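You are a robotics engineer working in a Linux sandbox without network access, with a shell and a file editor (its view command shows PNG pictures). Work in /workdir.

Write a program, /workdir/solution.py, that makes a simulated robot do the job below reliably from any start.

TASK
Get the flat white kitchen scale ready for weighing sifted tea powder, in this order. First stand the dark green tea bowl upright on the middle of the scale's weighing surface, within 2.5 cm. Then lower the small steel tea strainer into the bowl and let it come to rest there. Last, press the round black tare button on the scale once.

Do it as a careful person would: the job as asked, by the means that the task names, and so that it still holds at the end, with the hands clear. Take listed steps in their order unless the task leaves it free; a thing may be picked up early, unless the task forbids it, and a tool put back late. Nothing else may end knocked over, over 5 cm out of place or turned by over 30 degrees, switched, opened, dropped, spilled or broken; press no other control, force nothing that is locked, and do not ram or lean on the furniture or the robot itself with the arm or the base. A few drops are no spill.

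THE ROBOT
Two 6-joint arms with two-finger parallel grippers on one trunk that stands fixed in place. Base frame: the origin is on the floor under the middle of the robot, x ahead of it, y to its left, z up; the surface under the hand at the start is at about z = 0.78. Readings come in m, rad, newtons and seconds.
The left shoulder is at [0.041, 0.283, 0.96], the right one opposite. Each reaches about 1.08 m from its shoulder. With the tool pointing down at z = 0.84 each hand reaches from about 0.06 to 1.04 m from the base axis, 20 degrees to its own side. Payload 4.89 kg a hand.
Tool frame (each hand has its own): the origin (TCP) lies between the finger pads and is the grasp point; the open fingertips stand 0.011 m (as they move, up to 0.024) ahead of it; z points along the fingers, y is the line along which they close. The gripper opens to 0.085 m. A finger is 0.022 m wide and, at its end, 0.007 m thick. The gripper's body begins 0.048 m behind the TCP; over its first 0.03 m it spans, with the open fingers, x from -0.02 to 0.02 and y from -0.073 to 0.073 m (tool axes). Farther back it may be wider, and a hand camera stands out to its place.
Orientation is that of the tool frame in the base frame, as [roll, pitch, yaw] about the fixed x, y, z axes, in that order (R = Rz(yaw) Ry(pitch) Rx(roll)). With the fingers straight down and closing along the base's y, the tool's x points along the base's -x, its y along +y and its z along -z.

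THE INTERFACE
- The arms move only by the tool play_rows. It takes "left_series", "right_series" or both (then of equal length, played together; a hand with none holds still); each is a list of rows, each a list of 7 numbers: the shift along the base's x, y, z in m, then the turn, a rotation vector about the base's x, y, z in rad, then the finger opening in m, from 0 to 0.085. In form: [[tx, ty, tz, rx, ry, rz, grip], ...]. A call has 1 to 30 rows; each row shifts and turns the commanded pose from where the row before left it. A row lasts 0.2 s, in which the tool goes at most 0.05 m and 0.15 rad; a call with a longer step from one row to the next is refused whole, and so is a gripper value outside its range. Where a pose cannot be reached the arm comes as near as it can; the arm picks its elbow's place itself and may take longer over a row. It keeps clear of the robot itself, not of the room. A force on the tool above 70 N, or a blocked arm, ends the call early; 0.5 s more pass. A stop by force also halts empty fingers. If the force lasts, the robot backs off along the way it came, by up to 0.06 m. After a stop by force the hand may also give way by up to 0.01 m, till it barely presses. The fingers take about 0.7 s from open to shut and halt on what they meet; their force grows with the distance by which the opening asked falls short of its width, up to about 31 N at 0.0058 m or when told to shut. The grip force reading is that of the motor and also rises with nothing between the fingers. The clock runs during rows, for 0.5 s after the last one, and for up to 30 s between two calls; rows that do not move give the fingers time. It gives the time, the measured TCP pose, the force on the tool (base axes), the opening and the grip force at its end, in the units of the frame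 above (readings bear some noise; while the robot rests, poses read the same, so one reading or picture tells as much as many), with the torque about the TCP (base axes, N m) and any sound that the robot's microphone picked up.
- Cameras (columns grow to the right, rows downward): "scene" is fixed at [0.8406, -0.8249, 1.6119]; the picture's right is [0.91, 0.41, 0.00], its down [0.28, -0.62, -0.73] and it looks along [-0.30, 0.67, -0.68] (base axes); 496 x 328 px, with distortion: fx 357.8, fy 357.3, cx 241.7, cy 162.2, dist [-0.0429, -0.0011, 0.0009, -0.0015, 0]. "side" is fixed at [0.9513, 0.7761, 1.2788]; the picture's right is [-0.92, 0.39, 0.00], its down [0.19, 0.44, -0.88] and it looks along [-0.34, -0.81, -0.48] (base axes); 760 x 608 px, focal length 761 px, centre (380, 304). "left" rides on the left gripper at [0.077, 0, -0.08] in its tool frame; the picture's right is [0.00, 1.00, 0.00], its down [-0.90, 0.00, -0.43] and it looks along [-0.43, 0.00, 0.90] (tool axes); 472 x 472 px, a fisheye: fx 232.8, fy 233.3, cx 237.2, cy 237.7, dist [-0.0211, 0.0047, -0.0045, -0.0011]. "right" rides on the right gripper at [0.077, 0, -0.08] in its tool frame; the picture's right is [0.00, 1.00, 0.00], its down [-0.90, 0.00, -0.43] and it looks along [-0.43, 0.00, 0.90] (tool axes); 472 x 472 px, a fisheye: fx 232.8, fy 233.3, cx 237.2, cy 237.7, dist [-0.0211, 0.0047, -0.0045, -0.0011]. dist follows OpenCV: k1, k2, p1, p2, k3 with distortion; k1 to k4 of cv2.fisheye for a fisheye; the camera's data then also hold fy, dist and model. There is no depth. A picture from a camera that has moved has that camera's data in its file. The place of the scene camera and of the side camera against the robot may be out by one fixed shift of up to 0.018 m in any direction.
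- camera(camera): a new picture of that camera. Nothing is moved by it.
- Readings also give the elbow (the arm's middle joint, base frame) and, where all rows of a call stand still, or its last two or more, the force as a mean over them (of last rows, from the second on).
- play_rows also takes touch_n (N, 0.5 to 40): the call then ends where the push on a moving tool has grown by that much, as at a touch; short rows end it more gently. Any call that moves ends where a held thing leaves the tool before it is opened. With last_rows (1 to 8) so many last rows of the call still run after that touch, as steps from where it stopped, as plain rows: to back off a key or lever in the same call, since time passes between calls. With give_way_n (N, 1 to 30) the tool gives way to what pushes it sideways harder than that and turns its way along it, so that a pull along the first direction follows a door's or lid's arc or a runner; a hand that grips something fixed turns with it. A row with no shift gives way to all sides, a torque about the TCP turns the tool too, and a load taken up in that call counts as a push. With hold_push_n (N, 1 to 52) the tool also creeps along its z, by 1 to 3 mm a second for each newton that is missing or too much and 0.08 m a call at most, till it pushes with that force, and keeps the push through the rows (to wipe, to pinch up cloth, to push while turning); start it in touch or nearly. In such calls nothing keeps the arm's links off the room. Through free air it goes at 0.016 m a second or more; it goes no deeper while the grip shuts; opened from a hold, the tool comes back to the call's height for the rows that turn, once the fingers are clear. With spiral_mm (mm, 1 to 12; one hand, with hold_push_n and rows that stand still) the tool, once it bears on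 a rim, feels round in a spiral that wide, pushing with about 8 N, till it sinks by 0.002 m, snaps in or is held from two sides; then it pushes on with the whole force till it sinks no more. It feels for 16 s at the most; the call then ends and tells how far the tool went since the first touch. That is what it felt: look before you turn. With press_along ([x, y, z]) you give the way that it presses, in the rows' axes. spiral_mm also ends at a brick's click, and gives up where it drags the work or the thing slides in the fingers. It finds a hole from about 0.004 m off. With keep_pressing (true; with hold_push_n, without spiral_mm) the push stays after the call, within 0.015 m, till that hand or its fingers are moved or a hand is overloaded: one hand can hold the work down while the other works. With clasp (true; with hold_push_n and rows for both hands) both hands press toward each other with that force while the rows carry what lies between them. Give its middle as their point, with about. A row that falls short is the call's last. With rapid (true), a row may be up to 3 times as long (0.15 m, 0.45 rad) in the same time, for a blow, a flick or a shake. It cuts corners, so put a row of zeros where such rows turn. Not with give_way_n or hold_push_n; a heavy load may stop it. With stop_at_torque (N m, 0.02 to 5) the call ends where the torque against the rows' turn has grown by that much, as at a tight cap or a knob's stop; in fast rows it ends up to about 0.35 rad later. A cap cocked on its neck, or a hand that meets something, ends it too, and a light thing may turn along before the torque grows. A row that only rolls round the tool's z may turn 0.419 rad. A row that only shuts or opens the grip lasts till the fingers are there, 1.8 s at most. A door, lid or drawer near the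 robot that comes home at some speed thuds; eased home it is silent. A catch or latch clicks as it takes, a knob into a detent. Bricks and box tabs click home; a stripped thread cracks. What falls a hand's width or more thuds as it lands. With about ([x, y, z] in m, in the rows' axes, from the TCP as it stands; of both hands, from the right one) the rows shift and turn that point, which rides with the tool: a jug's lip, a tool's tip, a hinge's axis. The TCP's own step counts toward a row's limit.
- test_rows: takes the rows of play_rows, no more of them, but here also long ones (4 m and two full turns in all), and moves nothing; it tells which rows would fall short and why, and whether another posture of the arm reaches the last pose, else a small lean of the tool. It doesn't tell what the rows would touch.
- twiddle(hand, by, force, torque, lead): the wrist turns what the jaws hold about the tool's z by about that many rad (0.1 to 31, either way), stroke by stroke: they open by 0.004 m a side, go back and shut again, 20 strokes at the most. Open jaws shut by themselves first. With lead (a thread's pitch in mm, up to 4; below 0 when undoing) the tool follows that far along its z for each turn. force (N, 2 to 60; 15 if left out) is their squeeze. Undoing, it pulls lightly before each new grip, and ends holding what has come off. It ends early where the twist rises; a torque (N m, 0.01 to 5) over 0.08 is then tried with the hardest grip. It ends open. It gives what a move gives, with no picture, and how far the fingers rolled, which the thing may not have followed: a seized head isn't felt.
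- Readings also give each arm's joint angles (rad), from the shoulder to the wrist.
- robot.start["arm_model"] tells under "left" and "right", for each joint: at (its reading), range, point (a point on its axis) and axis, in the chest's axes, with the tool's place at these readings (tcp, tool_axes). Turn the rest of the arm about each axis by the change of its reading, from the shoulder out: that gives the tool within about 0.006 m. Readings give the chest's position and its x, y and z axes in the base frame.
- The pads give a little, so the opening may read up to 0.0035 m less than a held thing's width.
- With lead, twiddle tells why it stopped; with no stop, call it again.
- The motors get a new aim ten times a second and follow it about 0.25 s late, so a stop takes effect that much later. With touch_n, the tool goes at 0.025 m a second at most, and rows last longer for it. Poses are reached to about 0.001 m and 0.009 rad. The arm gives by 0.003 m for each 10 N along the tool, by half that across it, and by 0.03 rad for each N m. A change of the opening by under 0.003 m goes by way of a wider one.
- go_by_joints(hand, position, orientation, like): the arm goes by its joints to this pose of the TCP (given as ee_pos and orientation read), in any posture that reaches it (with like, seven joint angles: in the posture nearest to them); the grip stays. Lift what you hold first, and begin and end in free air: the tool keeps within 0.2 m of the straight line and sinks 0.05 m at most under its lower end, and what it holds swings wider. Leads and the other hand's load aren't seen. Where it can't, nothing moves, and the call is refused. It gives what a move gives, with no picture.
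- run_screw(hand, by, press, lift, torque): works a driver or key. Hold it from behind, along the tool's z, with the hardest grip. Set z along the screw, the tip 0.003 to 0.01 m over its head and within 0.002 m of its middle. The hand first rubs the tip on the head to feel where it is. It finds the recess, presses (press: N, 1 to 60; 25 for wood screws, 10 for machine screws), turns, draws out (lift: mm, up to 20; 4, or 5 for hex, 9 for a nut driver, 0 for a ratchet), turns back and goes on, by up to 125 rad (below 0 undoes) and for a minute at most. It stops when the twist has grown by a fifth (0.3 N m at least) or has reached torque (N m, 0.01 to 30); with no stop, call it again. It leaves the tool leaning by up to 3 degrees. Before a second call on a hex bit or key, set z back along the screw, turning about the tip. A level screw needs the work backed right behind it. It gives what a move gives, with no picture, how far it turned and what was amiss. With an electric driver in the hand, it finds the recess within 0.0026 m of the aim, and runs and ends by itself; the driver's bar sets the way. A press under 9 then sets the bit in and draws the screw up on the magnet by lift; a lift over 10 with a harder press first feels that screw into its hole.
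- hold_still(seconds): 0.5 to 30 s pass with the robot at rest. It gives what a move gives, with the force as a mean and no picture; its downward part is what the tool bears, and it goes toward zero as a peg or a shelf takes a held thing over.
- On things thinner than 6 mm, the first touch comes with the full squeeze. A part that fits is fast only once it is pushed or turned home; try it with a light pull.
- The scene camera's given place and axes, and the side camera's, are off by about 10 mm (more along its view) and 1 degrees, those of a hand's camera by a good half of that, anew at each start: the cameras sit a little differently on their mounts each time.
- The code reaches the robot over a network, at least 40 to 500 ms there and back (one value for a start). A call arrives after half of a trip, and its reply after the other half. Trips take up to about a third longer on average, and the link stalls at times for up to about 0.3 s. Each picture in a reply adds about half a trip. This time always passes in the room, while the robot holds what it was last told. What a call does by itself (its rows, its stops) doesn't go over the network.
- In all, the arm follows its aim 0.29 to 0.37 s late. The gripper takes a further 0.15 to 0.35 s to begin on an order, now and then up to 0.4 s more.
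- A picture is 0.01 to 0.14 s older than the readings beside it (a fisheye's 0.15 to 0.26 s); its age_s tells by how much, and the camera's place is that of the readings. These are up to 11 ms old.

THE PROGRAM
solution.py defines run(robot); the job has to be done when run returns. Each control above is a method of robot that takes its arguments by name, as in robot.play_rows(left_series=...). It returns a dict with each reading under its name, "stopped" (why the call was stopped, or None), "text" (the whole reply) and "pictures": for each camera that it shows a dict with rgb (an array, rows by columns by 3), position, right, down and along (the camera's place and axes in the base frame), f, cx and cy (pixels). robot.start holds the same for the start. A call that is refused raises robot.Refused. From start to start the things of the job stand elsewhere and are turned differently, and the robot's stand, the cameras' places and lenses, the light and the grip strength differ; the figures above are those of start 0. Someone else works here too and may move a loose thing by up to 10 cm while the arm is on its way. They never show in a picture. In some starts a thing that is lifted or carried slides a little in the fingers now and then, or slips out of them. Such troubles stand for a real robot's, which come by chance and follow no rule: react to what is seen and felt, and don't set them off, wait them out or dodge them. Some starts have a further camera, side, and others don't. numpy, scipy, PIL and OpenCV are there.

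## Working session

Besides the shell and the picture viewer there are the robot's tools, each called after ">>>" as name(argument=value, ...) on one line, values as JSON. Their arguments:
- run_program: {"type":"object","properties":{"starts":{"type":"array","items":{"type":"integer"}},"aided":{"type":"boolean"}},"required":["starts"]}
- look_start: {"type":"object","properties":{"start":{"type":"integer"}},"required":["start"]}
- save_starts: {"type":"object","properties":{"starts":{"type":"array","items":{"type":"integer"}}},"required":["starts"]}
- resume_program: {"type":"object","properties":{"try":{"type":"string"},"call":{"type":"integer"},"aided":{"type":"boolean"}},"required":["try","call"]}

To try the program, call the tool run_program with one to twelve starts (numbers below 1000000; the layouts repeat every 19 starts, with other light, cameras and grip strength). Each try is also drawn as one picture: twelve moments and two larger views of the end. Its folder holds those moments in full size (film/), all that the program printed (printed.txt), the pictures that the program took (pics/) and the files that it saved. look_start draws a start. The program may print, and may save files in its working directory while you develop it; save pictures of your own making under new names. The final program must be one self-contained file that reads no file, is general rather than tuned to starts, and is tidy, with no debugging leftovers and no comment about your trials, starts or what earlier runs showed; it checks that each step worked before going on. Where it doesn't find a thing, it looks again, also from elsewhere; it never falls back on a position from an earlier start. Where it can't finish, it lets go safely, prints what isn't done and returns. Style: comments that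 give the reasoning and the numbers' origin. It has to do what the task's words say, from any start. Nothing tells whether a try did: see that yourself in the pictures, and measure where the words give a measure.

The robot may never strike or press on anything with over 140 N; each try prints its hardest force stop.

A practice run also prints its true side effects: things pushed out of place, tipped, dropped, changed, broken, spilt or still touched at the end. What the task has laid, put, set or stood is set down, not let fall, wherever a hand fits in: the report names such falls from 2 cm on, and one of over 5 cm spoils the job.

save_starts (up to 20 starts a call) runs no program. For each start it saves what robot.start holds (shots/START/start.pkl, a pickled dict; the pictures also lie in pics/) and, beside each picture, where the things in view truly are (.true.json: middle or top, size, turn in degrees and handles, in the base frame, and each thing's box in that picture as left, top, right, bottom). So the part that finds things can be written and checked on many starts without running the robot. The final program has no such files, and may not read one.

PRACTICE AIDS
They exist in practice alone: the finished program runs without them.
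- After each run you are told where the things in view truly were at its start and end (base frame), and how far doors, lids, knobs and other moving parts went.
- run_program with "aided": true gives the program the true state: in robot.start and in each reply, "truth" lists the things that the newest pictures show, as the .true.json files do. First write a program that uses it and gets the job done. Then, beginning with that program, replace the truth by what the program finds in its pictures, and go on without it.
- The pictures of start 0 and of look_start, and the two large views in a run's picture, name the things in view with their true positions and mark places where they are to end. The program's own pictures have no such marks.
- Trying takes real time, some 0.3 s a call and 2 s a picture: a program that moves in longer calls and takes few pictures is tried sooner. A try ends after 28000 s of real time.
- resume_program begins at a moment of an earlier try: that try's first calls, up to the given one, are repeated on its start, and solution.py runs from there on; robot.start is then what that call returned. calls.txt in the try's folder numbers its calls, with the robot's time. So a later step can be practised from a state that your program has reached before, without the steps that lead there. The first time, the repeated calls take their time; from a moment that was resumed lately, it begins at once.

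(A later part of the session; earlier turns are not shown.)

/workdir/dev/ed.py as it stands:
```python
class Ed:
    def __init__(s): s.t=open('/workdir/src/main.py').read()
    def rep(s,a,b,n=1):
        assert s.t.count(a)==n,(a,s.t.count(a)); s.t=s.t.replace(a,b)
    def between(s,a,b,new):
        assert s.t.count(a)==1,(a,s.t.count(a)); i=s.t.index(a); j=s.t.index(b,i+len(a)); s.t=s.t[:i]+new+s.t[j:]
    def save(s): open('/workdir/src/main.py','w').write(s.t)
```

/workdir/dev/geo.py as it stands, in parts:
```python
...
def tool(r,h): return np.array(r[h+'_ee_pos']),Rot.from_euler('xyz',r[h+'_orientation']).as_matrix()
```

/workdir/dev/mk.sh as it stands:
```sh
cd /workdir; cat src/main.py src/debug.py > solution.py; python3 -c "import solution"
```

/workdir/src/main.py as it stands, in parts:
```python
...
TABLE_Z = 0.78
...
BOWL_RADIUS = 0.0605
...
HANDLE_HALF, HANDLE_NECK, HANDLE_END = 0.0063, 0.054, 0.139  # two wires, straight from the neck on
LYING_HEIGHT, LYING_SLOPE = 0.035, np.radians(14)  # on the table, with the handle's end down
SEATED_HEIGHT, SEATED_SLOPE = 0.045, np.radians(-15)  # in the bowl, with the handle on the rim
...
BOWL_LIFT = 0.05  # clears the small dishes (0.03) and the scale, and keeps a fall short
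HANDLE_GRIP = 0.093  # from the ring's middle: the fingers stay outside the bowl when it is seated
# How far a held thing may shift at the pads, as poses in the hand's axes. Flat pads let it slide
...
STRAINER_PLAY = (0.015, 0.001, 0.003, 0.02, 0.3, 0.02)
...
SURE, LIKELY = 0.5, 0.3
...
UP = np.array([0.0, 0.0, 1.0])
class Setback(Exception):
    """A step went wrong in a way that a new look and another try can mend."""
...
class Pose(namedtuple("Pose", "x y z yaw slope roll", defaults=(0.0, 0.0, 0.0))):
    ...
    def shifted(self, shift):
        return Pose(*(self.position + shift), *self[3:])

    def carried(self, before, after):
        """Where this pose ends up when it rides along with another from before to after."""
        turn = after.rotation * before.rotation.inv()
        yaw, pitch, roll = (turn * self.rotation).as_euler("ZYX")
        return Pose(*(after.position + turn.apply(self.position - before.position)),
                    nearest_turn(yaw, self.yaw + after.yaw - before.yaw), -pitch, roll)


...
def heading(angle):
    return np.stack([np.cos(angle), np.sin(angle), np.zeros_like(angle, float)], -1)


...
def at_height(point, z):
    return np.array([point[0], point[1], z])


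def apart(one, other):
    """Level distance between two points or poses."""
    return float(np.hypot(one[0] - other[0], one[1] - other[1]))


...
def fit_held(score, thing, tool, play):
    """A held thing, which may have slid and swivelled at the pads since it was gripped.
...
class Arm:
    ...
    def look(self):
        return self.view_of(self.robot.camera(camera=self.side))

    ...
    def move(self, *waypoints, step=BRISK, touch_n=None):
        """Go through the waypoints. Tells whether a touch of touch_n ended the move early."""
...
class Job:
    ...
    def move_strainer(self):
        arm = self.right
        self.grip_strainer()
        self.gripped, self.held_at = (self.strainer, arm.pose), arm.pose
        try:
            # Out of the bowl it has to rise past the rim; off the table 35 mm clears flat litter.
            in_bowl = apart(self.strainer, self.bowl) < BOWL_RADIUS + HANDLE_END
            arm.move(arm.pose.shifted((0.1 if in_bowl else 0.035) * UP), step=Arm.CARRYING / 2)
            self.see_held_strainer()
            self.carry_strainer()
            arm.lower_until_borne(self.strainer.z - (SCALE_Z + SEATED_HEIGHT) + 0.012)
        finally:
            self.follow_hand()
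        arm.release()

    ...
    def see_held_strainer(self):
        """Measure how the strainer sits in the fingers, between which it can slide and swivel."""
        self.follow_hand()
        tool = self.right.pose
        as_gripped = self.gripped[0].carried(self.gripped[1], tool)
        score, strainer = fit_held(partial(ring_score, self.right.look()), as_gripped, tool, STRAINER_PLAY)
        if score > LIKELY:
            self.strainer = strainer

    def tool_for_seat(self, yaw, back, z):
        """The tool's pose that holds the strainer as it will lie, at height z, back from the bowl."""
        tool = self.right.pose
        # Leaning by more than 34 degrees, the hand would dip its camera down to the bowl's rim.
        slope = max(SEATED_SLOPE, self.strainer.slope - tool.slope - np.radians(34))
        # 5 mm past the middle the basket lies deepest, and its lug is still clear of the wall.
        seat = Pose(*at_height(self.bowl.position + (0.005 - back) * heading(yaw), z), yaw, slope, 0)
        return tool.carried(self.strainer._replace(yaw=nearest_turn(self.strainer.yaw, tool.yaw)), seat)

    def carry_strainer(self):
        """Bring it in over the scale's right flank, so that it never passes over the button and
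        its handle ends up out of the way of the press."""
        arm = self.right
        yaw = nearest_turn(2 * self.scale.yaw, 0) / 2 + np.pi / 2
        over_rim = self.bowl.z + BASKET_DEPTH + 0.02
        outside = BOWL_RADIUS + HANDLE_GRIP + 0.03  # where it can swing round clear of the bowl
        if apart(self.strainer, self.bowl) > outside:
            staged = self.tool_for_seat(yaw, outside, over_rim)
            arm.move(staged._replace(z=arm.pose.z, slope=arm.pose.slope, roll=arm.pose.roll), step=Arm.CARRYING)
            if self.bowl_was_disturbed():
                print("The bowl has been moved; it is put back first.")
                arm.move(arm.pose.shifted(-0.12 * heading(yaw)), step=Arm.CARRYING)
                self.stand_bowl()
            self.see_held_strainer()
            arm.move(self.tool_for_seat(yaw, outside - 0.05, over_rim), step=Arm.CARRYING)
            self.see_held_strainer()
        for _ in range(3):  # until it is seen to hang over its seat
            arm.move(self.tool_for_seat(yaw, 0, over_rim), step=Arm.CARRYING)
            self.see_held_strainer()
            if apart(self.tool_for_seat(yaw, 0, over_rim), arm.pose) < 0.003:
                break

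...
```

```bash
cd /workdir && cat > dev/tr.sh <<'E'
# tr.sh run from to   (times)
awk -v a=$2 -v b=$3 '{ if ($1+0>0 && $1 ~ /^[0-9.]+$/) t=$1+0; if (t>=a && t<=b) print }' runs/$1/trace.txt | sed -E "s/ T=\[[^]]*\]//; s/stopped in row ([0-9]+) \((left|right) hand\): the/STOP\1/; s/'//g; s/, / /g; s/0\.([0-9])/.\1/g; s/<[a-z_]+ / /; s/ +/ /g" | cut -c1-170
E
bash dev/tr.sh 007_start4 60 100; echo; bash dev/tr.sh 007_start8 50 136
```

```text
 63.4 r grip_strainer [.257 -.326 .809 | 300 -1 -11] w=.04 F=[.0 .6 .5] 
 65.5 r set_grip [.257 -.326 .809 | 300 -0 -11] w=.0183 F=[.09 .0 -.14] 
 67.9 r move_strainer [.257 -.326 .845 | 300 -0 -11] w=.0001 F=[.1 -.3 -.5] STOP5 held thing left the tool; the commanded 
PRINT Trying the strainer again: it slipped out of the fingers.
 69.6 r rise_to [.257 -.326 .937 | 300 -0 -11] w=.0001 F=[-.9 .4 .4] 
 74.8 r travel [.337 -.405 1.069 | 180 0 -0] w=.0851 F=[-.5 .3 .1] 
 look 14 right .98 (bowl [.7 -.083 .828] 144.0 0) (strainer [.276 -.361 .804] -56.0 3)
 find_strainer .71 [.300 -.399 .815 | 305 14 0]
 81.5 r travel [.264 -.317 .890 | 305 -2 -11] w=.0851 F=[.5 -.4 .7] 
 look 15 right .98 (bowl [.7 -.083 .828] 144.0 0) (strainer [.276 -.361 .804] -56.0 3)
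 find_strainer .59 [.300 -.395 .815 | 305 14 0]
 fit_strainer .61 [.302 -.395 .819 | 306 14 -1]
 84.3 r grip_strainer [.260 -.317 .853 | 306 -2 -11] w=.0396 F=[-.6 -.4 .9] 
 look 16 right .98 (bowl [.7 -.083 .828] 144.0 0) (strainer [.276 -.361 .804] -56.0 3)
 fit_strainer .88 [.302 -.395 .818 | 308 21 -5]
 88.7 r grip_strainer [.250 -.322 .807 | 306 -1 -11] w=.0396 F=[.0 -.8 -.4] 
 9.8 r set_grip [.250 -.322 .807 | 306 -1 -11] w=.0179 F=[-.12 .24 -.07] 
 92.7 r move_strainer [.249 -.322 .841 | 306 -1 -11] w=.0179 F=[-.4 .4 .1] 
 look 17 right .98 (bowl [.7 -.083 .828] 144.0 0) (strainer [.277 -.36 .838] -52.0 4)
 fit_held .98 [.303 -.394 .851 | -53 13 -1]
 10.0 r carry_strainer [.693 -.344 .841 | 92 -1 -11] w=.0179 F=[.0 .1 -.3] 

 52.6 r travel [.381 -.266 .887 | 226 0 0] w=.0851 F=[.1 -.2 -.4] 
 look 13 right .98 (bowl [.751 -.032 .828] 93.0 0) (strainer [.376 -.348 .804] -127.0 2)
 find_strainer .77 [.339 -.365 .815 | 229 14 0]
 fit_strainer .79 [.338 -.367 .815 | 229 12 2]
PRINT Trying the strainer again: it is no longer where it was.
 54.5 r rise_to [.382 -.266 .935 | 226 0 0] w=.0851 F=[.5 .2 -.4] 
 57.4 r travel [.376 -.367 1.070 | 180 -0 0] w=.0851 F=[.3 .2 -.2] 
 look 14 right .98 (bowl [.751 -.032 .828] 93.0 0) (strainer [.386 -.369 .804] -125.0 3)
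 find_strainer .48 [.358 -.407 .815 | 235 14 0]
 62.2 r travel [.410 -.333 .887 | 235 0 -0] w=.0851 F=[1.3 .1 .4] 
 look 15 right .98 (bowl [.751 -.032 .828] 93.0 0) (strainer [.386 -.369 .804] -125.0 3)
 find_strainer .98 [.360 -.406 .815 | 234 14 0]
 fit_strainer .98 [.360 -.406 .815 | 234 14 -1]
 64.5 r grip_strainer [.413 -.334 .852 | 235 0 0] w=.0401 F=[.3 .2 .4] 
 look 16 right .98 (bowl [.751 -.032 .828] 93.0 0) (strainer [.386 -.369 .804] -125.0 3)
 fit_strainer 1.00 [.360 -.408 .816 | 235 14 -2]
 69.0 r grip_strainer [.412 -.332 .807 | 234 -0 -0] w=.0401 F=[-.9 -.3 -.2] 
 71.0 r set_grip [.412 -.332 .807 | 234 -0 -0] w=.018 F=[-.09 .11 .22] 
 72.8 r move_strainer [.412 -.332 .841 | 234 -0 -0] w=.018 F=[.0 .1 -.2] 
 look 17 right .98 (bowl [.751 -.032 .828] 93.0 0) (strainer [.384 -.37 .817] -126.0 15)
 fit_held .99 [.357 -.408 .822 | -126 -3 -1]
 77.7 r carry_strainer [.703 -.299 .842 | 112 -0 -0] w=.0 F=[.1 .8 .1] STOP20 held thing left the tool; the commanded 
PRINT Trying the strainer again: it slipped out of the fingers.
 79.2 r rise_to [.703 -.300 .935 | 112 -0 -0] w=.0 F=[-.6 .8 .4] 
 82.8 r travel [.708 -.212 1.070 | 180 -0 0] w=.0851 F=[-.4 -.3 .3] 
 look 18 right .98 (bowl [.751 -.032 .828] 93.0 0) (strainer [.594 -.289 .804] 146.0 3)
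 find_strainer .70 [.557 -.263 .815 | 146 14 0]
 85.3 r travel [.595 -.264 1.070 | 180 -0 -0] w=.0851 F=[.5 .7 -.2] 
 look 19 right .98 (bowl [.751 -.032 .828] 93.0 0) (strainer [.594 -.289 .804] 146.0 3)
 find_strainer .27 [.848 .155 .815 | 129 14 0]
 88.6 r travel [.758 -.330 1.070 | 180 -0 -0] w=.0851 F=[-.5 .8 -.6] 
 look 20 right .98 (bowl [.751 -.032 .828] 93.0 0) (strainer [.594 -.289 .804] 146.0 3)
 find_strainer .89 [.557 -.266 .815 | 147 14 0]
 91.1 r travel [.596 -.267 1.070 | 180 0 0] w=.0851 F=[.0 .5 .1] 
 look 21 right .98 (bowl [.751 -.032 .828] 93.0 0) (strainer [.594 -.289 .804] 146.0 3)
 find_strainer .86 [.555 -.264 .815 | 147 14 0]
 95.1 r travel [.630 -.313 .885 | 147 -0 -0] w=.0851 F=[.3 -.7 -.6] 
 look 22 right .98 (bowl [.751 -.032 .828] 93.0 0) (strainer [.594 -.289 .804] 146.0 3)
 find_strainer .98 [.557 -.264 .815 | 147 14 0]
 fit_strainer .99 [.557 -.264 .816 | 147 14 -0]
 97.4 r grip_strainer [.632 -.314 .852 | 147 0 -0] w=.0397 F=[1.2 .5 -.7] 
 look 23 right .98 (bowl [.751 -.032 .828] 93.0 0) (strainer [.594 -.289 .804] 146.0 3)
 fit_strainer .99 [.557 -.265 .818 | 147 15 -1]
 101.9 r grip_strainer [.633 -.314 .807 | 147 0 -0] w=.0397 F=[.5 .7 .6] 
 103.9 r set_grip [.633 -.314 .807 | 147 -0 0] w=.018 F=[.05 -.25 .21] 
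 105.7 r move_strainer [.632 -.314 .843 | 147 -0 0] w=.018 F=[-.1 .2 .4] 
 look 24 right .98 (bowl [.751 -.032 .828] 93.0 0) (strainer [.593 -.288 .839] 146.0 3)
 fit_held 1.00 [.557 -.265 .852 | 147 14 -0]
 108.6 r carry_strainer [.753 -.290 .842 | 90 0 0] w=.018 F=[.1 -.7 -.3] 
 look 25 left .96 (bowl [.751 -.032 .828] 93.0 0) (strainer [.754 -.244 .838] 89.0 3)
 find_bowl .73 [.754 -.024 .855 | 0 0 0]
 look 26 right .98 (bowl [.751 -.032 .828] 93.0 0) (strainer [.754 -.244 .838] 89.0 3)
 fit_held .99 [.755 -.202 .851 | 89 13 -0]
 111.7 r carry_strainer [.755 -.241 .942 | 90 -29 0] w=.018 F=[-.2 .1 -.7] 
 look 27 right .98 (bowl [.751 -.032 .828] 93.0 0) (strainer [.755 -.202 .917] 89.0 29)
 fit_held 1.00 [.755 -.158 .906 | 90 -16 -0]
 114.5 r carry_strainer [.753 -.106 .943 | 90 -28 1] w=.018 F=[.2 -.4 -.5] 
 look 28 right .98 (bowl [.751 -.032 .828] 93.0 0) (strainer [.752 -.066 .919] 9.0 28)
 fit_held .93 [.755 -.024 .905 | 89 -17 -1]
 116.1 r upward_force [.753 -.106 .944 | 90 -28 1] w=.018 F=[-.18 .14 -.34] 
 121.8 r lower_until_borne [.753 -.107 .878 | 90 -27 1] w=.018 F=[-.4 -.7 .1] STOP25 force on the tool changed by as much as 
 123.0 r upward_force [.753 -.107 .878 | 90 -27 1] w=.018 F=[-.3 -.05 -.25] 
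 124.1 r lower_until_borne [.753 -.107 .878 | 90 -28 1] w=.018 F=[1.3 .7 2.1] 
 125.3 r upward_force [.753 -.107 .878 | 90 -28 1] w=.018 F=[.38 -.03 1.53] 
 127.1 r set_grip [.753 -.107 .876 | 90 -28 1] w=.0483 F=[.05 -.15 .2] 
 128.9 r release [.753 -.107 .937 | 90 -28 1] w=.0483 F=[-.4 .0 -.3] 
 13.7 r strainer_is_seated [.755 -.121 .946 | 90 -0 -0] w=.0854 F=[.9 .4 -.1] 
 look 29 right .98 (bowl [.751 -.032 .828] 92.0 0) (strainer [.753 -.066 .859] 9.0 14)
 find_strainer .61 [.754 -.014 .843 | 91 -15 0]
 fit_scale .87 [.733 -.031 .798 | 1 0 0]
 find_bowl .90 [.755 -.032 .855 | 0 0 0]
```

```bash
cd /workdir && python3 - <<'E'
import sys; sys.path.insert(0,'dev')
from ed import Ed
e=Ed()
e.rep('''        score, strainer = fit_held(partial(ring_score, self.right.look()), as_gripped, tool, STRAINER_PLAY)
        if score > LIKELY:
            self.strainer = strainer
''','''        score, strainer = fit_held(partial(ring_score, self.right.look()), as_gripped, tool, STRAINER_PLAY)
        if score < LIKELY:
            raise Setback("it does not sit properly in the fingers")
        self.strainer = strainer
''')
e.between('''        # Leaning by more than 34 degrees''','''        return tool.carried(''','''        # It is held 4 degrees steeper than it will lie, so that the basket lands first: a handle
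        # pressed on the rim would lever it up. Past 34 degrees the camera would dip to the rim.
        slope = max(SEATED_SLOPE - np.radians(4), self.strainer.slope - tool.slope - np.radians(34))
        # 4 mm past the middle the basket lies deepest, and its lug is still clear of the wall.
        seat = Pose(*at_height(self.bowl.position + (0.004 - back) * heading(yaw), z), yaw, slope, 0)
''')
e.rep('''            arm.move(staged._replace(z=arm.pose.z, slope=arm.pose.slope, roll=arm.pose.roll), step=Arm.CARRYING)
''','''            raised = arm.pose.shifted(max(0, TABLE_Z + LYING_HEIGHT + STRAINER_LIFT - self.strainer.z) * UP)
            arm.move(raised, raised._replace(x=staged.x, y=staged.y, yaw=staged.yaw), step=Arm.CARRYING)
''')
e.rep('''            # Out of the bowl it has to rise past the rim; off the table 35 mm clears flat litter.
            in_bowl = apart(self.strainer, self.bowl) < BOWL_RADIUS + HANDLE_END
            arm.move(arm.pose.shifted((0.1 if in_bowl else 0.035) * UP), step=Arm.CARRYING / 2)
''','''            at_bowl = apart(self.strainer, self.bowl) < BOWL_RADIUS + HANDLE_END  # then it rises past the rim
            arm.move(arm.pose.shifted((0.1 if at_bowl else STRAINER_LIFT) * UP), step=Arm.CARRYING / 2)
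''')
e.rep('''HANDLE_GRIP = 0.093 ''','''STRAINER_LIFT = 0.035  # likewise clears what lies flat on the table
HANDLE_GRIP = 0.093 ''')
e.save()
E
bash dev/mk.sh; sed -i 's|s/0\\.(\[0-9\])/.\\1/g|s/([^0-9])0\\.([0-9])/\\1.\\2/g|' dev/tr.sh; cat dev/tr.sh
```

```text
# tr.sh run from to   (times)
awk -v a=$2 -v b=$3 '{ if ($1+0>0 && $1 ~ /^[0-9.]+$/) t=$1+0; if (t>=a && t<=b) print }' runs/$1/trace.txt | sed -E "s/ T=\[[^]]*\]//; s/stopped in row ([0-9]+) \((left|right) hand\): the/STOP\1/; s/'//g; s/, / /g; s/([^0-9])0\.([0-9])/\1.\2/g; s/<[a-z_]+ / /; s/ +/ /g" | cut -c1-170
```

>>> run_program(starts=[9,10,12,13,14,15,16,17], aided=true)

```text
start 9: the program ran to its end; ended at 108 s after 67 calls; force stops 0; side effects: none; picture: runs/008_start9/film.png
truly, at the start (base frame, m): tea bowl middle [0.81, 0.348, 0.81], turned -136.0 degrees; kitchen scale pan top [0.698, -0.03, 0.798], turned -90.0 degrees; tea strainer middle [0.354, -0.451, 0.804], turned -129.0 degrees; kitchen scale tare button middle [0.594, -0.085, 0.799], slid to -0.0 (shut 0.0, open 0.002); plastic cup middle [0.632, 0.279, 0.926], turned -90.0 degrees; plastic cup middle [0.632, 0.279, 0.921], turned -90.0 degrees; plastic cup middle [0.632, 0.279, 0.916], turned -90.0 degrees; plastic cup middle [0.632, 0.279, 0.911], turned -90.0 degrees; plastic cup middle [0.632, 0.279, 0.906], turned -90.0 degrees; plastic cup middle [0.632, 0.279, 0.901], turned -90.0 degrees; plastic cup middle [0.632, 0.279, 0.896], turned -90.0 degrees; plastic cup middle [0.632, 0.279, 0.891], turned -90.0 degrees; plastic cup middle [0.632, 0.279, 0.886], turned -90.0 degrees; plastic cup middle [0.632, 0.279, 0.881], turned -90.0 degrees; plastic cup middle [0.632, 0.279, 0.876],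 turned -90.0 degrees; plastic cup middle [0.632, 0.279, 0.872], turned -90.0 degrees
truly, at the end (base frame, m): tea bowl middle [0.702, -0.029, 0.828], turned -169.0 degrees; kitchen scale pan top [0.698, -0.03, 0.798], turned -90.0 degrees; tea strainer middle [0.704, -0.07, 0.854], turned 89.0 degrees; kitchen scale tare button middle [0.594, -0.085, 0.799], slid to -0.0 (shut 0.0, open 0.002); plastic cup middle [0.632, 0.279, 0.926], turned -90.0 degrees; plastic cup middle [0.632, 0.279, 0.921], turned -90.0 degrees; plastic cup middle [0.632, 0.279, 0.916], turned -90.0 degrees; plastic cup middle [0.632, 0.279, 0.911], turned -90.0 degrees; plastic cup middle [0.632, 0.279, 0.906], turned -90.0 degrees; plastic cup middle [0.632, 0.279, 0.901], turned -90.0 degrees; plastic cup middle [0.632, 0.279, 0.896], turned -90.0 degrees; plastic cup middle [0.632, 0.279, 0.891], turned -90.0 degrees; plastic cup middle [0.632, 0.279, 0.886], turned -90.0 degrees; plastic cup middle [0.632, 0.279, 0.881], turned -90.0 degrees; plastic cup middle [0.632, 0.279, 0.876], turned -90.0 degrees; plastic cup middle [0.632, 0.279, 0.872], turned -90.0 degrees
truly, parts that move: kitchen scale tare button slides from 0 (shut) to 2 (open) mm: -0 at the start, -0 to -0 on the way, -0 at the end
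Done: the bowl stands 2 mm from the middle of the scale, the strainer rests in it, and tare is pressed.

start 10: the program ran to its end; ended at 121 s after 79 calls; force stops 0; side effects: none; picture: runs/008_start10/film.png
truly, at the start (base frame, m): tea bowl middle [0.888, 0.442, 0.81], turned 1.0 degrees; kitchen scale pan top [0.698, 0.02, 0.798], turned -90.0 degrees; tea strainer middle [0.317, -0.124, 0.804], turned 170.0 degrees; kitchen scale tare button middle [0.594, -0.035, 0.799], slid to -0.0 (shut 0.0, open 0.002); plastic cup middle [0.632, 0.329, 0.926], turned -90.0 degrees; plastic cup middle [0.632, 0.329, 0.921], turned -90.0 degrees; plastic cup middle [0.632, 0.329, 0.916], turned -90.0 degrees; plastic cup middle [0.632, 0.329, 0.911], turned -90.0 degrees; plastic cup middle [0.632, 0.329, 0.906], turned -90.0 degrees; plastic cup middle [0.632, 0.329, 0.901], turned -90.0 degrees; plastic cup middle [0.632, 0.329, 0.896], turned -90.0 degrees; plastic cup middle [0.632, 0.329, 0.891], turned -90.0 degrees; plastic cup middle [0.632, 0.329, 0.886], turned -90.0 degrees; plastic cup middle [0.632, 0.329, 0.881], turned -90.0 degrees; plastic cup middle [0.632, 0.329, 0.876], turned -90.0 degrees; plastic cup middle [0.632, 0.329, 0.872], turned -90.0 degrees
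truly, at the end (base frame, m): tea bowl middle [0.696, 0.016, 0.828], turned -2.0 degrees; kitchen scale pan top [0.698, 0.02, 0.798], turned -90.0 degrees; tea strainer middle [0.697, -0.03, 0.856], turned 88.0 degrees; kitchen scale tare button middle [0.594, -0.035, 0.799], slid to -0.0 (shut 0.0, open 0.002); plastic cup middle [0.632, 0.329, 0.926], turned -90.0 degrees; plastic cup middle [0.632, 0.329, 0.921], turned -90.0 degrees; plastic cup middle [0.632, 0.329, 0.916], turned -90.0 degrees; plastic cup middle [0.632, 0.329, 0.911], turned -90.0 degrees; plastic cup middle [0.632, 0.329, 0.906], turned -90.0 degrees; plastic cup middle [0.632, 0.329, 0.901], turned -90.0 degrees; plastic cup middle [0.632, 0.329, 0.896], turned -90.0 degrees; plastic cup middle [0.632, 0.329, 0.891], turned -90.0 degrees; plastic cup middle [0.632, 0.329, 0.886], turned -90.0 degrees; plastic cup middle [0.632, 0.329, 0.881], turned -90.0 degrees; plastic cup middle [0.632, 0.329, 0.876], turned -90.0 degrees; plastic cup middle [0.632, 0.329, 0.872], turned -90.0 degrees
truly, parts that move: kitchen scale tare button slides from 0 (shut) to 2 (open) mm: -0 at the start, -0 to -0 on the way, -0 at the end
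Done: the bowl stands 6 mm from the middle of the scale, the strainer rests in it, and tare is pressed.

start 12: the program ran to its end; ended at 129 s after 85 calls; force stops 0; side effects: none; picture: runs/008_start12/film.png
truly, at the start (base frame, m): tea bowl middle [0.868, 0.341, 0.81], turned -153.0 degrees; kitchen scale pan top [0.698, -0.03, 0.798], turned -90.0 degrees; tea strainer middle [0.308, -0.195, 0.804], turned -177.0 degrees; kitchen scale tare button middle [0.594, -0.085, 0.799], slid to -0.0 (shut 0.0, open 0.002); plastic cup middle [0.632, 0.279, 0.926], turned -90.0 degrees; plastic cup middle [0.632, 0.279, 0.921], turned -90.0 degrees; plastic cup middle [0.632, 0.279, 0.916], turned -90.0 degrees; plastic cup middle [0.632, 0.279, 0.911], turned -90.0 degrees; plastic cup middle [0.632, 0.279, 0.906], turned -90.0 degrees; plastic cup middle [0.632, 0.279, 0.901], turned -90.0 degrees; plastic cup middle [0.632, 0.279, 0.896], turned -90.0 degrees; plastic cup middle [0.632, 0.279, 0.891], turned -90.0 degrees; plastic cup middle [0.632, 0.279, 0.886], turned -90.0 degrees; plastic cup middle [0.632, 0.279, 0.881], turned -90.0 degrees; plastic cup middle [0.632, 0.279, 0.876], turned -90.0 degrees; plastic cup middle [0.632, 0.279, 0.872], turned -90.0 degrees
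truly, at the end (base frame, m): tea bowl middle [0.701, -0.031, 0.828], turned -141.0 degrees; kitchen scale pan top [0.698, -0.03, 0.798], turned -90.0 degrees; tea strainer middle [0.699, -0.073, 0.855], turned 91.0 degrees; kitchen scale tare button middle [0.594, -0.085, 0.799], slid to -0.0 (shut 0.0, open 0.002); plastic cup middle [0.632, 0.279, 0.926], turned -90.0 degrees; plastic cup middle [0.632, 0.279, 0.921], turned -90.0 degrees; plastic cup middle [0.632, 0.279, 0.916], turned -90.0 degrees; plastic cup middle [0.632, 0.279, 0.911], turned -90.0 degrees; plastic cup middle [0.632, 0.279, 0.906], turned -90.0 degrees; plastic cup middle [0.632, 0.279, 0.901], turned -90.0 degrees; plastic cup middle [0.632, 0.279, 0.896], turned -90.0 degrees; plastic cup middle [0.632, 0.279, 0.891], turned -90.0 degrees; plastic cup middle [0.632, 0.279, 0.886], turned -90.0 degrees; plastic cup middle [0.632, 0.279, 0.881], turned -90.0 degrees; plastic cup middle [0.632, 0.279, 0.876], turned -90.0 degrees; plastic cup middle [0.632, 0.279, 0.872], turned -90.0 degrees
truly, parts that move: kitchen scale tare button slides from 0 (shut) to 2 (open) mm: -0 at the start, -0 to -0 on the way, -0 at the end
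Trying the bowl again: it slipped out of the fingers.
Done: the bowl stands 4 mm from the middle of the scale, the strainer rests in it, and tare is pressed.

start 13: the program ran to its end; ended at 95 s after 58 calls; force stops 0; side effects: none; picture: runs/008_start13/film.png
truly, at the start (base frame, m): tea bowl middle [0.876, 0.269, 0.81], turned 79.0 degrees; kitchen scale pan top [0.698, -0.08, 0.798], turned -90.0 degrees; tea strainer middle [0.291, -0.449, 0.804], turned -111.0 degrees; kitchen scale tare button middle [0.594, -0.135, 0.799], slid to -0.0 (shut 0.0, open 0.002); plastic cup middle [0.632, 0.229, 0.926], turned -90.0 degrees; plastic cup middle [0.632, 0.229, 0.921], turned -90.0 degrees; plastic cup middle [0.632, 0.229, 0.916], turned -90.0 degrees; plastic cup middle [0.632, 0.229, 0.911], turned -90.0 degrees; plastic cup middle [0.632, 0.229, 0.906], turned -90.0 degrees; plastic cup middle [0.632, 0.229, 0.901], turned -90.0 degrees; plastic cup middle [0.632, 0.229, 0.896], turned -90.0 degrees; plastic cup middle [0.632, 0.229, 0.891], turned -90.0 degrees; plastic cup middle [0.632, 0.229, 0.886], turned -90.0 degrees; plastic cup middle [0.632, 0.229, 0.881], turned -90.0 degrees; plastic cup middle [0.632, 0.229, 0.876], turned -90.0 degrees; plastic cup middle [0.632, 0.229, 0.872], turned -90.0 degrees
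truly, at the end (base frame, m): tea bowl middle [0.697, -0.084, 0.828], turned 78.0 degrees; kitchen scale pan top [0.698, -0.08, 0.798], turned -90.0 degrees; tea strainer middle [0.441, -0.374, 0.804], turned -180.0 degrees; kitchen scale tare button middle [0.594, -0.135, 0.799], slid to -0.0 (shut 0.0, open 0.002); plastic cup middle [0.632, 0.229, 0.926], turned -90.0 degrees; plastic cup middle [0.632, 0.229, 0.921], turned -90.0 degrees; plastic cup middle [0.632, 0.229, 0.916], turned -90.0 degrees; plastic cup middle [0.632, 0.229, 0.911], turned -90.0 degrees; plastic cup middle [0.632, 0.229, 0.906], turned -90.0 degrees; kettle lid middle [0.95, -0.656, 0.995], turned to -0.0 degrees (shut 0.0, open 82.0); plastic cup middle [0.632, 0.229, 0.901], turned -90.0 degrees; plastic cup middle [0.632, 0.229, 0.896], turned -90.0 degrees; bamboo whisk middle [0.825, -0.555, 0.834], turned -90.0 degrees; plastic cup middle [0.632, 0.229, 0.891], turned -90.0 degrees; plastic cup middle [0.632, 0.229, 0.886], turned -90.0 degrees; plastic cup middle [0.632, 0.229, 0.881], turned -90.0 degrees
truly, parts that move: kitchen scale tare button slides from 0 (shut) to 2 (open) mm: -0 at the start, -0 to -0 on the way, -0 at the end; kettle lid turns from 0 (shut) to 82 (open) degrees: -0 at the start, -0 to -0 on the way, -0 at the end
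Trying the strainer again: it slipped out of the fingers.
Stopped, because the strainer was not found. Not done: rest the strainer in the bowl, press the tare button.

start 14: the program ran to its end; ended at 45 s after 30 calls; force stops 0; side effects: none; picture: runs/008_start14/film.png
truly, at the start (base frame, m): tea bowl middle [0.831, 0.238, 0.81], turned -22.0 degrees; kitchen scale pan top [0.698, -0.13, 0.798], turned -90.0 degrees; tea strainer middle [0.423, -0.227, 0.804], turned -176.0 degrees; kitchen scale tare button middle [0.594, -0.185, 0.799], slid to -0.0 (shut 0.0, open 0.002); plastic cup middle [0.632, 0.179, 0.926], turned -90.0 degrees; plastic cup middle [0.632, 0.179, 0.921], turned -90.0 degrees; plastic cup middle [0.632, 0.179, 0.916], turned -90.0 degrees; plastic cup middle [0.632, 0.179, 0.911], turned -90.0 degrees; plastic cup middle [0.632, 0.179, 0.906], turned -90.0 degrees; plastic cup middle [0.632, 0.179, 0.901], turned -90.0 degrees; plastic cup middle [0.632, 0.179, 0.896], turned -90.0 degrees; plastic cup middle [0.632, 0.179, 0.891], turned -90.0 degrees; plastic cup middle [0.632, 0.179, 0.886], turned -90.0 degrees; plastic cup middle [0.632, 0.179, 0.881], turned -90.0 degrees; plastic cup middle [0.632, 0.179, 0.876], turned -90.0 degrees; plastic cup middle [0.632, 0.179, 0.872], turned -90.0 degrees
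truly, at the end (base frame, m): tea bowl middle [0.701, -0.13, 0.828], turned -41.0 degrees; kitchen scale pan top [0.698, -0.13, 0.798], turned -90.0 degrees; tea strainer middle [0.423, -0.227, 0.804], turned -176.0 degrees; kitchen scale tare button middle [0.594, -0.185, 0.799], slid to -0.0 (shut 0.0, open 0.002); kitchen scale middle [0.68, -0.13, 0.789], turned -90.0 degrees; plastic glove middle [0.659, -0.382, 0.782], its own corners [[0.552, -0.322, 0.78], [0.54, -0.465, 0.78], [0.676, -0.505, 0.796], [0.764, -0.317, 0.79]], 100% lying open; plastic glove middle [0.666, -0.391, 0.78], its own corners [[0.538, -0.34, 0.78], [0.554, -0.485, 0.78], [0.698, -0.52, 0.781], [0.812, -0.346, 0.78]], 100% lying open; steel mixing bowl middle [0.947, -0.13, 0.829], turned -90.0 degrees; small cup middle [0.613, 0.052, 0.802], turned -132.0 degrees; small cup middle [0.643, 0.1, 0.802], turned -86.0 degrees; small dish middle [0.821, 0.074, 0.792], turned -20.0 degrees; plastic cup middle [0.632, 0.179, 0.926], turned -90.0 degrees; plastic cup middle [0.632, 0.179, 0.921], turned -90.0 degrees; plastic cup middle [0.632, 0.179, 0.916], turned -90.0 degrees; plastic cup middle [0.632, 0.179, 0.911], turned -90.0 degrees; plastic cup middle [0.632, 0.179, 0.906], turned -90.0 degrees
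truly, parts that move: kitchen scale tare button slides from 0 (shut) to 2 (open) mm: -0 at the start, -0 to -0 on the way, -0 at the end
Trying the bowl again: the arm fell short.
Trying the bowl again: the arm fell short.
Trying the bowl again: the arm fell short.
Trying the bowl again: the arm fell short.
Trying the bowl again: the arm fell short.
Stopped, because the arm fell short. Not done: stand the bowl on the scale, rest the strainer in the bowl, press the tare button.

start 15: the program ran to its end; ended at 128 s after 68 calls; force stops 0; side effects: none; picture: runs/008_start15/film.png
truly, at the start (base frame, m): tea bowl middle [0.911, 0.324, 0.81], turned -96.0 degrees; kitchen scale pan top [0.748, -0.03, 0.798], turned -90.0 degrees; tea strainer middle [0.372, -0.418, 0.804], turned -145.0 degrees; kitchen scale tare button middle [0.644, -0.085, 0.799], slid to -0.0 (shut 0.0, open 0.002); plastic cup middle [0.682, 0.279, 0.926], turned -90.0 degrees; plastic cup middle [0.682, 0.279, 0.921], turned -90.0 degrees; plastic cup middle [0.682, 0.279, 0.916], turned -90.0 degrees; plastic cup middle [0.682, 0.279, 0.911], turned -90.0 degrees; plastic cup middle [0.682, 0.279, 0.906], turned -90.0 degrees; plastic cup middle [0.682, 0.279, 0.901], turned -90.0 degrees; plastic cup middle [0.682, 0.279, 0.896], turned -90.0 degrees; plastic cup middle [0.682, 0.279, 0.891], turned -90.0 degrees; plastic cup middle [0.682, 0.279, 0.886], turned -90.0 degrees; plastic cup middle [0.682, 0.279, 0.881], turned -90.0 degrees; plastic cup middle [0.682, 0.279, 0.876], turned -90.0 degrees; plastic cup middle [0.682, 0.279, 0.872], turned -90.0 degrees
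truly, at the end (base frame, m): tea bowl middle [0.751, -0.028, 0.828], turned -99.0 degrees; kitchen scale pan top [0.748, -0.03, 0.798], turned -90.0 degrees; tea strainer middle [0.75, -0.072, 0.855], turned 89.0 degrees; kitchen scale tare button middle [0.644, -0.085, 0.799], slid to -0.0 (shut 0.0, open 0.002); plastic cup middle [0.682, 0.279, 0.926], turned -90.0 degrees; plastic cup middle [0.682, 0.279, 0.921], turned -90.0 degrees; plastic cup middle [0.682, 0.279, 0.916], turned -90.0 degrees; plastic cup middle [0.682, 0.279, 0.911], turned -90.0 degrees; plastic cup middle [0.682, 0.279, 0.906], turned -90.0 degrees; plastic cup middle [0.682, 0.279, 0.901], turned -90.0 degrees; plastic cup middle [0.682, 0.279, 0.896], turned -90.0 degrees; plastic cup middle [0.682, 0.279, 0.891], turned -90.0 degrees; plastic cup middle [0.682, 0.279, 0.886], turned -90.0 degrees; plastic cup middle [0.682, 0.279, 0.881], turned -90.0 degrees; plastic cup middle [0.682, 0.279, 0.876], turned -90.0 degrees; plastic cup middle [0.682, 0.279, 0.872], turned -90.0 degrees
truly, parts that move: kitchen scale tare button slides from 0 (shut) to 2 (open) mm: -0 at the start, -0 to -0 on the way, -0 at the end
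Done: the bowl stands 2 mm from the middle of the scale, the strainer rests in it, and tare is pressed.

start 16: the program ran to its end; ended at 112 s after 65 calls; force stops 0; side effects: none; picture: runs/008_start16/film.png
truly, at the start (base frame, m): tea bowl middle [0.851, 0.303, 0.81], turned -67.0 degrees; kitchen scale pan top [0.698, -0.08, 0.798], turned -90.0 degrees; tea strainer middle [0.422, -0.362, 0.804], turned 44.0 degrees; kitchen scale tare button middle [0.594, -0.135, 0.799], slid to -0.0 (shut 0.0, open 0.002); plastic cup middle [0.632, 0.229, 0.926], turned -90.0 degrees; plastic cup middle [0.632, 0.229, 0.921], turned -90.0 degrees; plastic cup middle [0.632, 0.229, 0.916], turned -90.0 degrees; plastic cup middle [0.632, 0.229, 0.911], turned -90.0 degrees; plastic cup middle [0.632, 0.229, 0.906], turned -90.0 degrees; plastic cup middle [0.632, 0.229, 0.901], turned -90.0 degrees; plastic cup middle [0.632, 0.229, 0.896], turned -90.0 degrees; plastic cup middle [0.632, 0.229, 0.891], turned -90.0 degrees; plastic cup middle [0.632, 0.229, 0.886], turned -90.0 degrees; plastic cup middle [0.632, 0.229, 0.881], turned -90.0 degrees; plastic cup middle [0.632, 0.229, 0.876], turned -90.0 degrees; plastic cup middle [0.632, 0.229, 0.872], turned -90.0 degrees
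truly, at the end (base frame, m): tea bowl middle [0.703, -0.079, 0.828], turned -79.0 degrees; kitchen scale pan top [0.698, -0.08, 0.798], turned -90.0 degrees; tea strainer middle [0.704, -0.124, 0.856], turned 91.0 degrees; kitchen scale tare button middle [0.594, -0.135, 0.799], slid to -0.0 (shut 0.0, open 0.002); plastic cup middle [0.632, 0.229, 0.926], turned -90.0 degrees; plastic cup middle [0.632, 0.229, 0.921], turned -90.0 degrees; plastic cup middle [0.632, 0.229, 0.916], turned -90.0 degrees; plastic cup middle [0.632, 0.229, 0.911], turned -90.0 degrees; plastic cup middle [0.632, 0.229, 0.906], turned -90.0 degrees; plastic cup middle [0.632, 0.229, 0.901], turned -90.0 degrees; plastic cup middle [0.632, 0.229, 0.896], turned -90.0 degrees; plastic cup middle [0.632, 0.229, 0.891], turned -90.0 degrees; plastic cup middle [0.632, 0.229, 0.886], turned -90.0 degrees; plastic cup middle [0.632, 0.229, 0.881], turned -90.0 degrees; plastic cup middle [0.632, 0.229, 0.876], turned -90.0 degrees; plastic cup middle [0.632, 0.229, 0.872], turned -90.0 degrees
truly, parts that move: kitchen scale tare button slides from 0 (shut) to 2 (open) mm: -0 at the start, -0 to -0 on the way, -0 at the end
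Done: the bowl stands 3 mm from the middle of the scale, the strainer rests in it, and tare is pressed.

start 17: the program ran to its end; ended at 110 s after 69 calls; force stops 0; side effects: none; picture: runs/008_start17/film.png
truly, at the start (base frame, m): tea bowl middle [0.901, 0.372, 0.81], turned 178.0 degrees; kitchen scale pan top [0.698, -0.03, 0.798], turned -90.0 degrees; tea strainer middle [0.319, -0.361, 0.804], turned 169.0 degrees; kitchen scale tare button middle [0.594, -0.085, 0.799], slid to -0.0 (shut 0.0, open 0.002); plastic cup middle [0.632, 0.279, 0.926], turned -90.0 degrees; plastic cup middle [0.632, 0.279, 0.921], turned -90.0 degrees; plastic cup middle [0.632, 0.279, 0.916], turned -90.0 degrees; plastic cup middle [0.632, 0.279, 0.911], turned -90.0 degrees; plastic cup middle [0.632, 0.279, 0.906], turned -90.0 degrees; plastic cup middle [0.632, 0.279, 0.901], turned -90.0 degrees; plastic cup middle [0.632, 0.279, 0.896], turned -90.0 degrees; plastic cup middle [0.632, 0.279, 0.891], turned -90.0 degrees; plastic cup middle [0.632, 0.279, 0.886], turned -90.0 degrees; plastic cup middle [0.632, 0.279, 0.881], turned -90.0 degrees; plastic cup middle [0.632, 0.279, 0.876], turned -90.0 degrees; plastic cup middle [0.632, 0.279, 0.872], turned -90.0 degrees
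truly, at the end (base frame, m): tea bowl middle [0.7, -0.029, 0.828], turned 177.0 degrees; kitchen scale pan top [0.698, -0.03, 0.798], turned -90.0 degrees; tea strainer middle [0.699, -0.068, 0.854], turned 90.0 degrees; kitchen scale tare button middle [0.594, -0.085, 0.799], slid to -0.0 (shut 0.0, open 0.002); plastic cup middle [0.632, 0.279, 0.926], turned -90.0 degrees; plastic cup middle [0.632, 0.279, 0.921], turned -90.0 degrees; plastic cup middle [0.632, 0.279, 0.916], turned -90.0 degrees; plastic cup middle [0.632, 0.279, 0.911], turned -90.0 degrees; plastic cup middle [0.632, 0.279, 0.906], turned -90.0 degrees; plastic cup middle [0.632, 0.279, 0.901], turned -90.0 degrees; plastic cup middle [0.632, 0.279, 0.896], turned -90.0 degrees; plastic cup middle [0.632, 0.279, 0.891], turned -90.0 degrees; plastic cup middle [0.632, 0.279, 0.886], turned -90.0 degrees; plastic cup middle [0.632, 0.279, 0.881], turned -90.0 degrees; plastic cup middle [0.632, 0.279, 0.876], turned -90.0 degrees; plastic cup middle [0.632, 0.279, 0.872], turned -90.0 degrees
truly, parts that move: kitchen scale tare button slides from 0 (shut) to 2 (open) mm: -0 at the start, -0 to -0 on the way, -0 at the end
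Done: the bowl stands 2 mm from the middle of the scale, the strainer rests in it, and tare is pressed.
```

```bash
cd /workdir && bash dev/tr.sh 008_start13 62 100 | grep -v travel; echo; bash dev/tr.sh 008_start14 30 41; echo;  bash dev/tr.sh 008_start12 17 30; python3 dev/show.py 008_start13 16 17 18 19
```

```text
 65.8 r carry_strainer [.551 -.365 .843 | 148 2 -5] w=.0001 F=[-.5 .3 .0] STOP17 held thing left the tool; the commanded 
PRINT Trying the strainer again: it slipped out of the fingers.
 67.3 r rise_to [.549 -.363 .936 | 148 2 -5] w=.0001 F=[.2 .8 -.2] 
 look 16 right .94 (bowl [.697 -.084 .828] 78.0 0) (strainer [.441 -.374 .804] -180.0 3)
 find_strainer .32 [.393 -.374 .815 | 181 14 0]
 look 17 right .94 (bowl [.697 -.084 .828] 78.0 0) (strainer [.441 -.374 .804] -180.0 3)
 find_strainer .35 [.394 -.373 .815 | 178 14 0]
 look 18 right .94 (bowl [.697 -.084 .828] 78.0 0) (strainer [.441 -.374 .804] -180.0 3)
 find_strainer .26 [.694 -.088 .833 | 87 21 0]
 look 19 right .94 (bowl [.697 -.084 .828] 78.0 0) (strainer [.441 -.374 .804] -180.0 3)
 find_strainer .26 [.648 .146 .815 | 158 14 0]
 look 20 right .94 (bowl [.697 -.084 .828] 78.0 0) (strainer [.441 -.374 .804] -180.0 3)
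 find_strainer .24 [.395 -.376 .815 | 151 14 0]
 look 21 right .94 (bowl [.697 -.084 .828] 78.0 0) (strainer [.441 -.374 .804] -180.0 3)
 find_strainer .18 [.685 -.340 .815 | 14 14 0]
 look 22 right .94 (bowl [.697 -.084 .828] 78.0 0) (strainer [.441 -.374 .804] -180.0 3)
 find_strainer .20 [.531 -.360 .815 | 272 14 0]
PRINT Stopped because the strainer was not found. Not done: rest the strainer in the bowl press the tare button.

 31.0 l lower_until_borne [.700 -.188 .857 | 180 0 -4] w=.0062 F=[-.5 .0 -2.2] STOP13 force on the tool changed by as much as 
 32.1 l upward_force [.700 -.188 .857 | 180 0 -4] w=.0062 F=[-.21 .25 -2.31] 
 33.3 l lower_until_borne [.700 -.188 .857 | 180 -0 -5] w=.0062 F=[-.7 .2 -.2] 
 34.4 l upward_force [.700 -.188 .857 | 180 -0 -5] w=.0062 F=[-.27 -.07 -1.04] 
 36.2 l set_grip [.700 -.188 .856 | 180 -0 -5] w=.0363 F=[.05 .04 -.12] 
 37.9 l release [.701 -.189 .917 | 180 -0 -4] w=.0363 F=[-.3 .2 -.3] 
 39.6 l travel [.698 -.187 .955 | 180 -1 -4] w=.0848 F=[.1 -.3 .1] row 2 (row 2: joint 3 at its end (1 is at the shoulder); short by .02 m and .0 rad)
PRINT Trying the bowl again: the arm fell short.
 40.6 l travel [.697 -.186 .964 | 180 -1 -4] w=.0848 F=[-.5 .8 .5] row 1 (row 1: joint 3 at its end (1 is at the shoulder); short by .01 m and .0 rad)
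PRINT Trying the bowl again: the arm fell short.

 17.2 l set_grip [.868 .287 .838 | 180 -0 -5] w=.0064 F=[.54 1.06 1.97] 
 19.2 l move_bowl [.867 .286 .885 | 180 0 -4] w=.0064 F=[-.8 .2 -2.6] 
 look 7 left .95 (bowl [.865 .342 .855] -151.0 3) (strainer [.308 -.195 .804] -177.0 0)
 fit_held .79 [.868 .343 .883 | -1 0 -2]
 22.0 l move_bowl [.800 .162 .887 | 180 -0 -4] w=.0002 F=[-1.0 .1 -.1] STOP10 held thing left the tool; the commanded 
PRINT Trying the bowl again: it slipped out of the fingers.
 23.3 l rise_to [.800 .162 .936 | 180 -0 -4] w=.0002 F=[-.6 .1 1.4] 
 25.2 l travel [.815 .224 1.070 | 180 0 -0] w=.0852 F=[-.1 .2 .5] 
 look 8 left .95 (bowl [.843 .245 .81] -149.0 0) (strainer [.308 -.195 .804] -177.0 0)
 find_bowl .86 [.841 .246 .837 | 0 0 0]
 find_stack [.63177593 .28265008 .78 ]
 28.0 l travel [.827 .191 .917 | 165 -0 -4] w=.0852 F=[-.5 .0 -.3] 
 look 9 left .95 (bowl [.843 .245 .81] -149.0 0) (strainer [.308 -.195 .804] -177.0 0)
 find_bowl .93 [.843 .246 .837 | 0 0 0]
 fit_bowl .95 [.843 .246 .835 | 0 -1 -0]
 29.6 l grip_bowl [.827 .191 .873 | 165 -0 -4] w=.0499 F=[.1 -.3 -.9] 
 look 10 left .95 (bowl [.843 .245 .81] -149.0 0) (strainer [.308 -.195 .804] -177.0 0)
 fit_bowl .93 [.844 .246 .837 | 0 0 0]
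```

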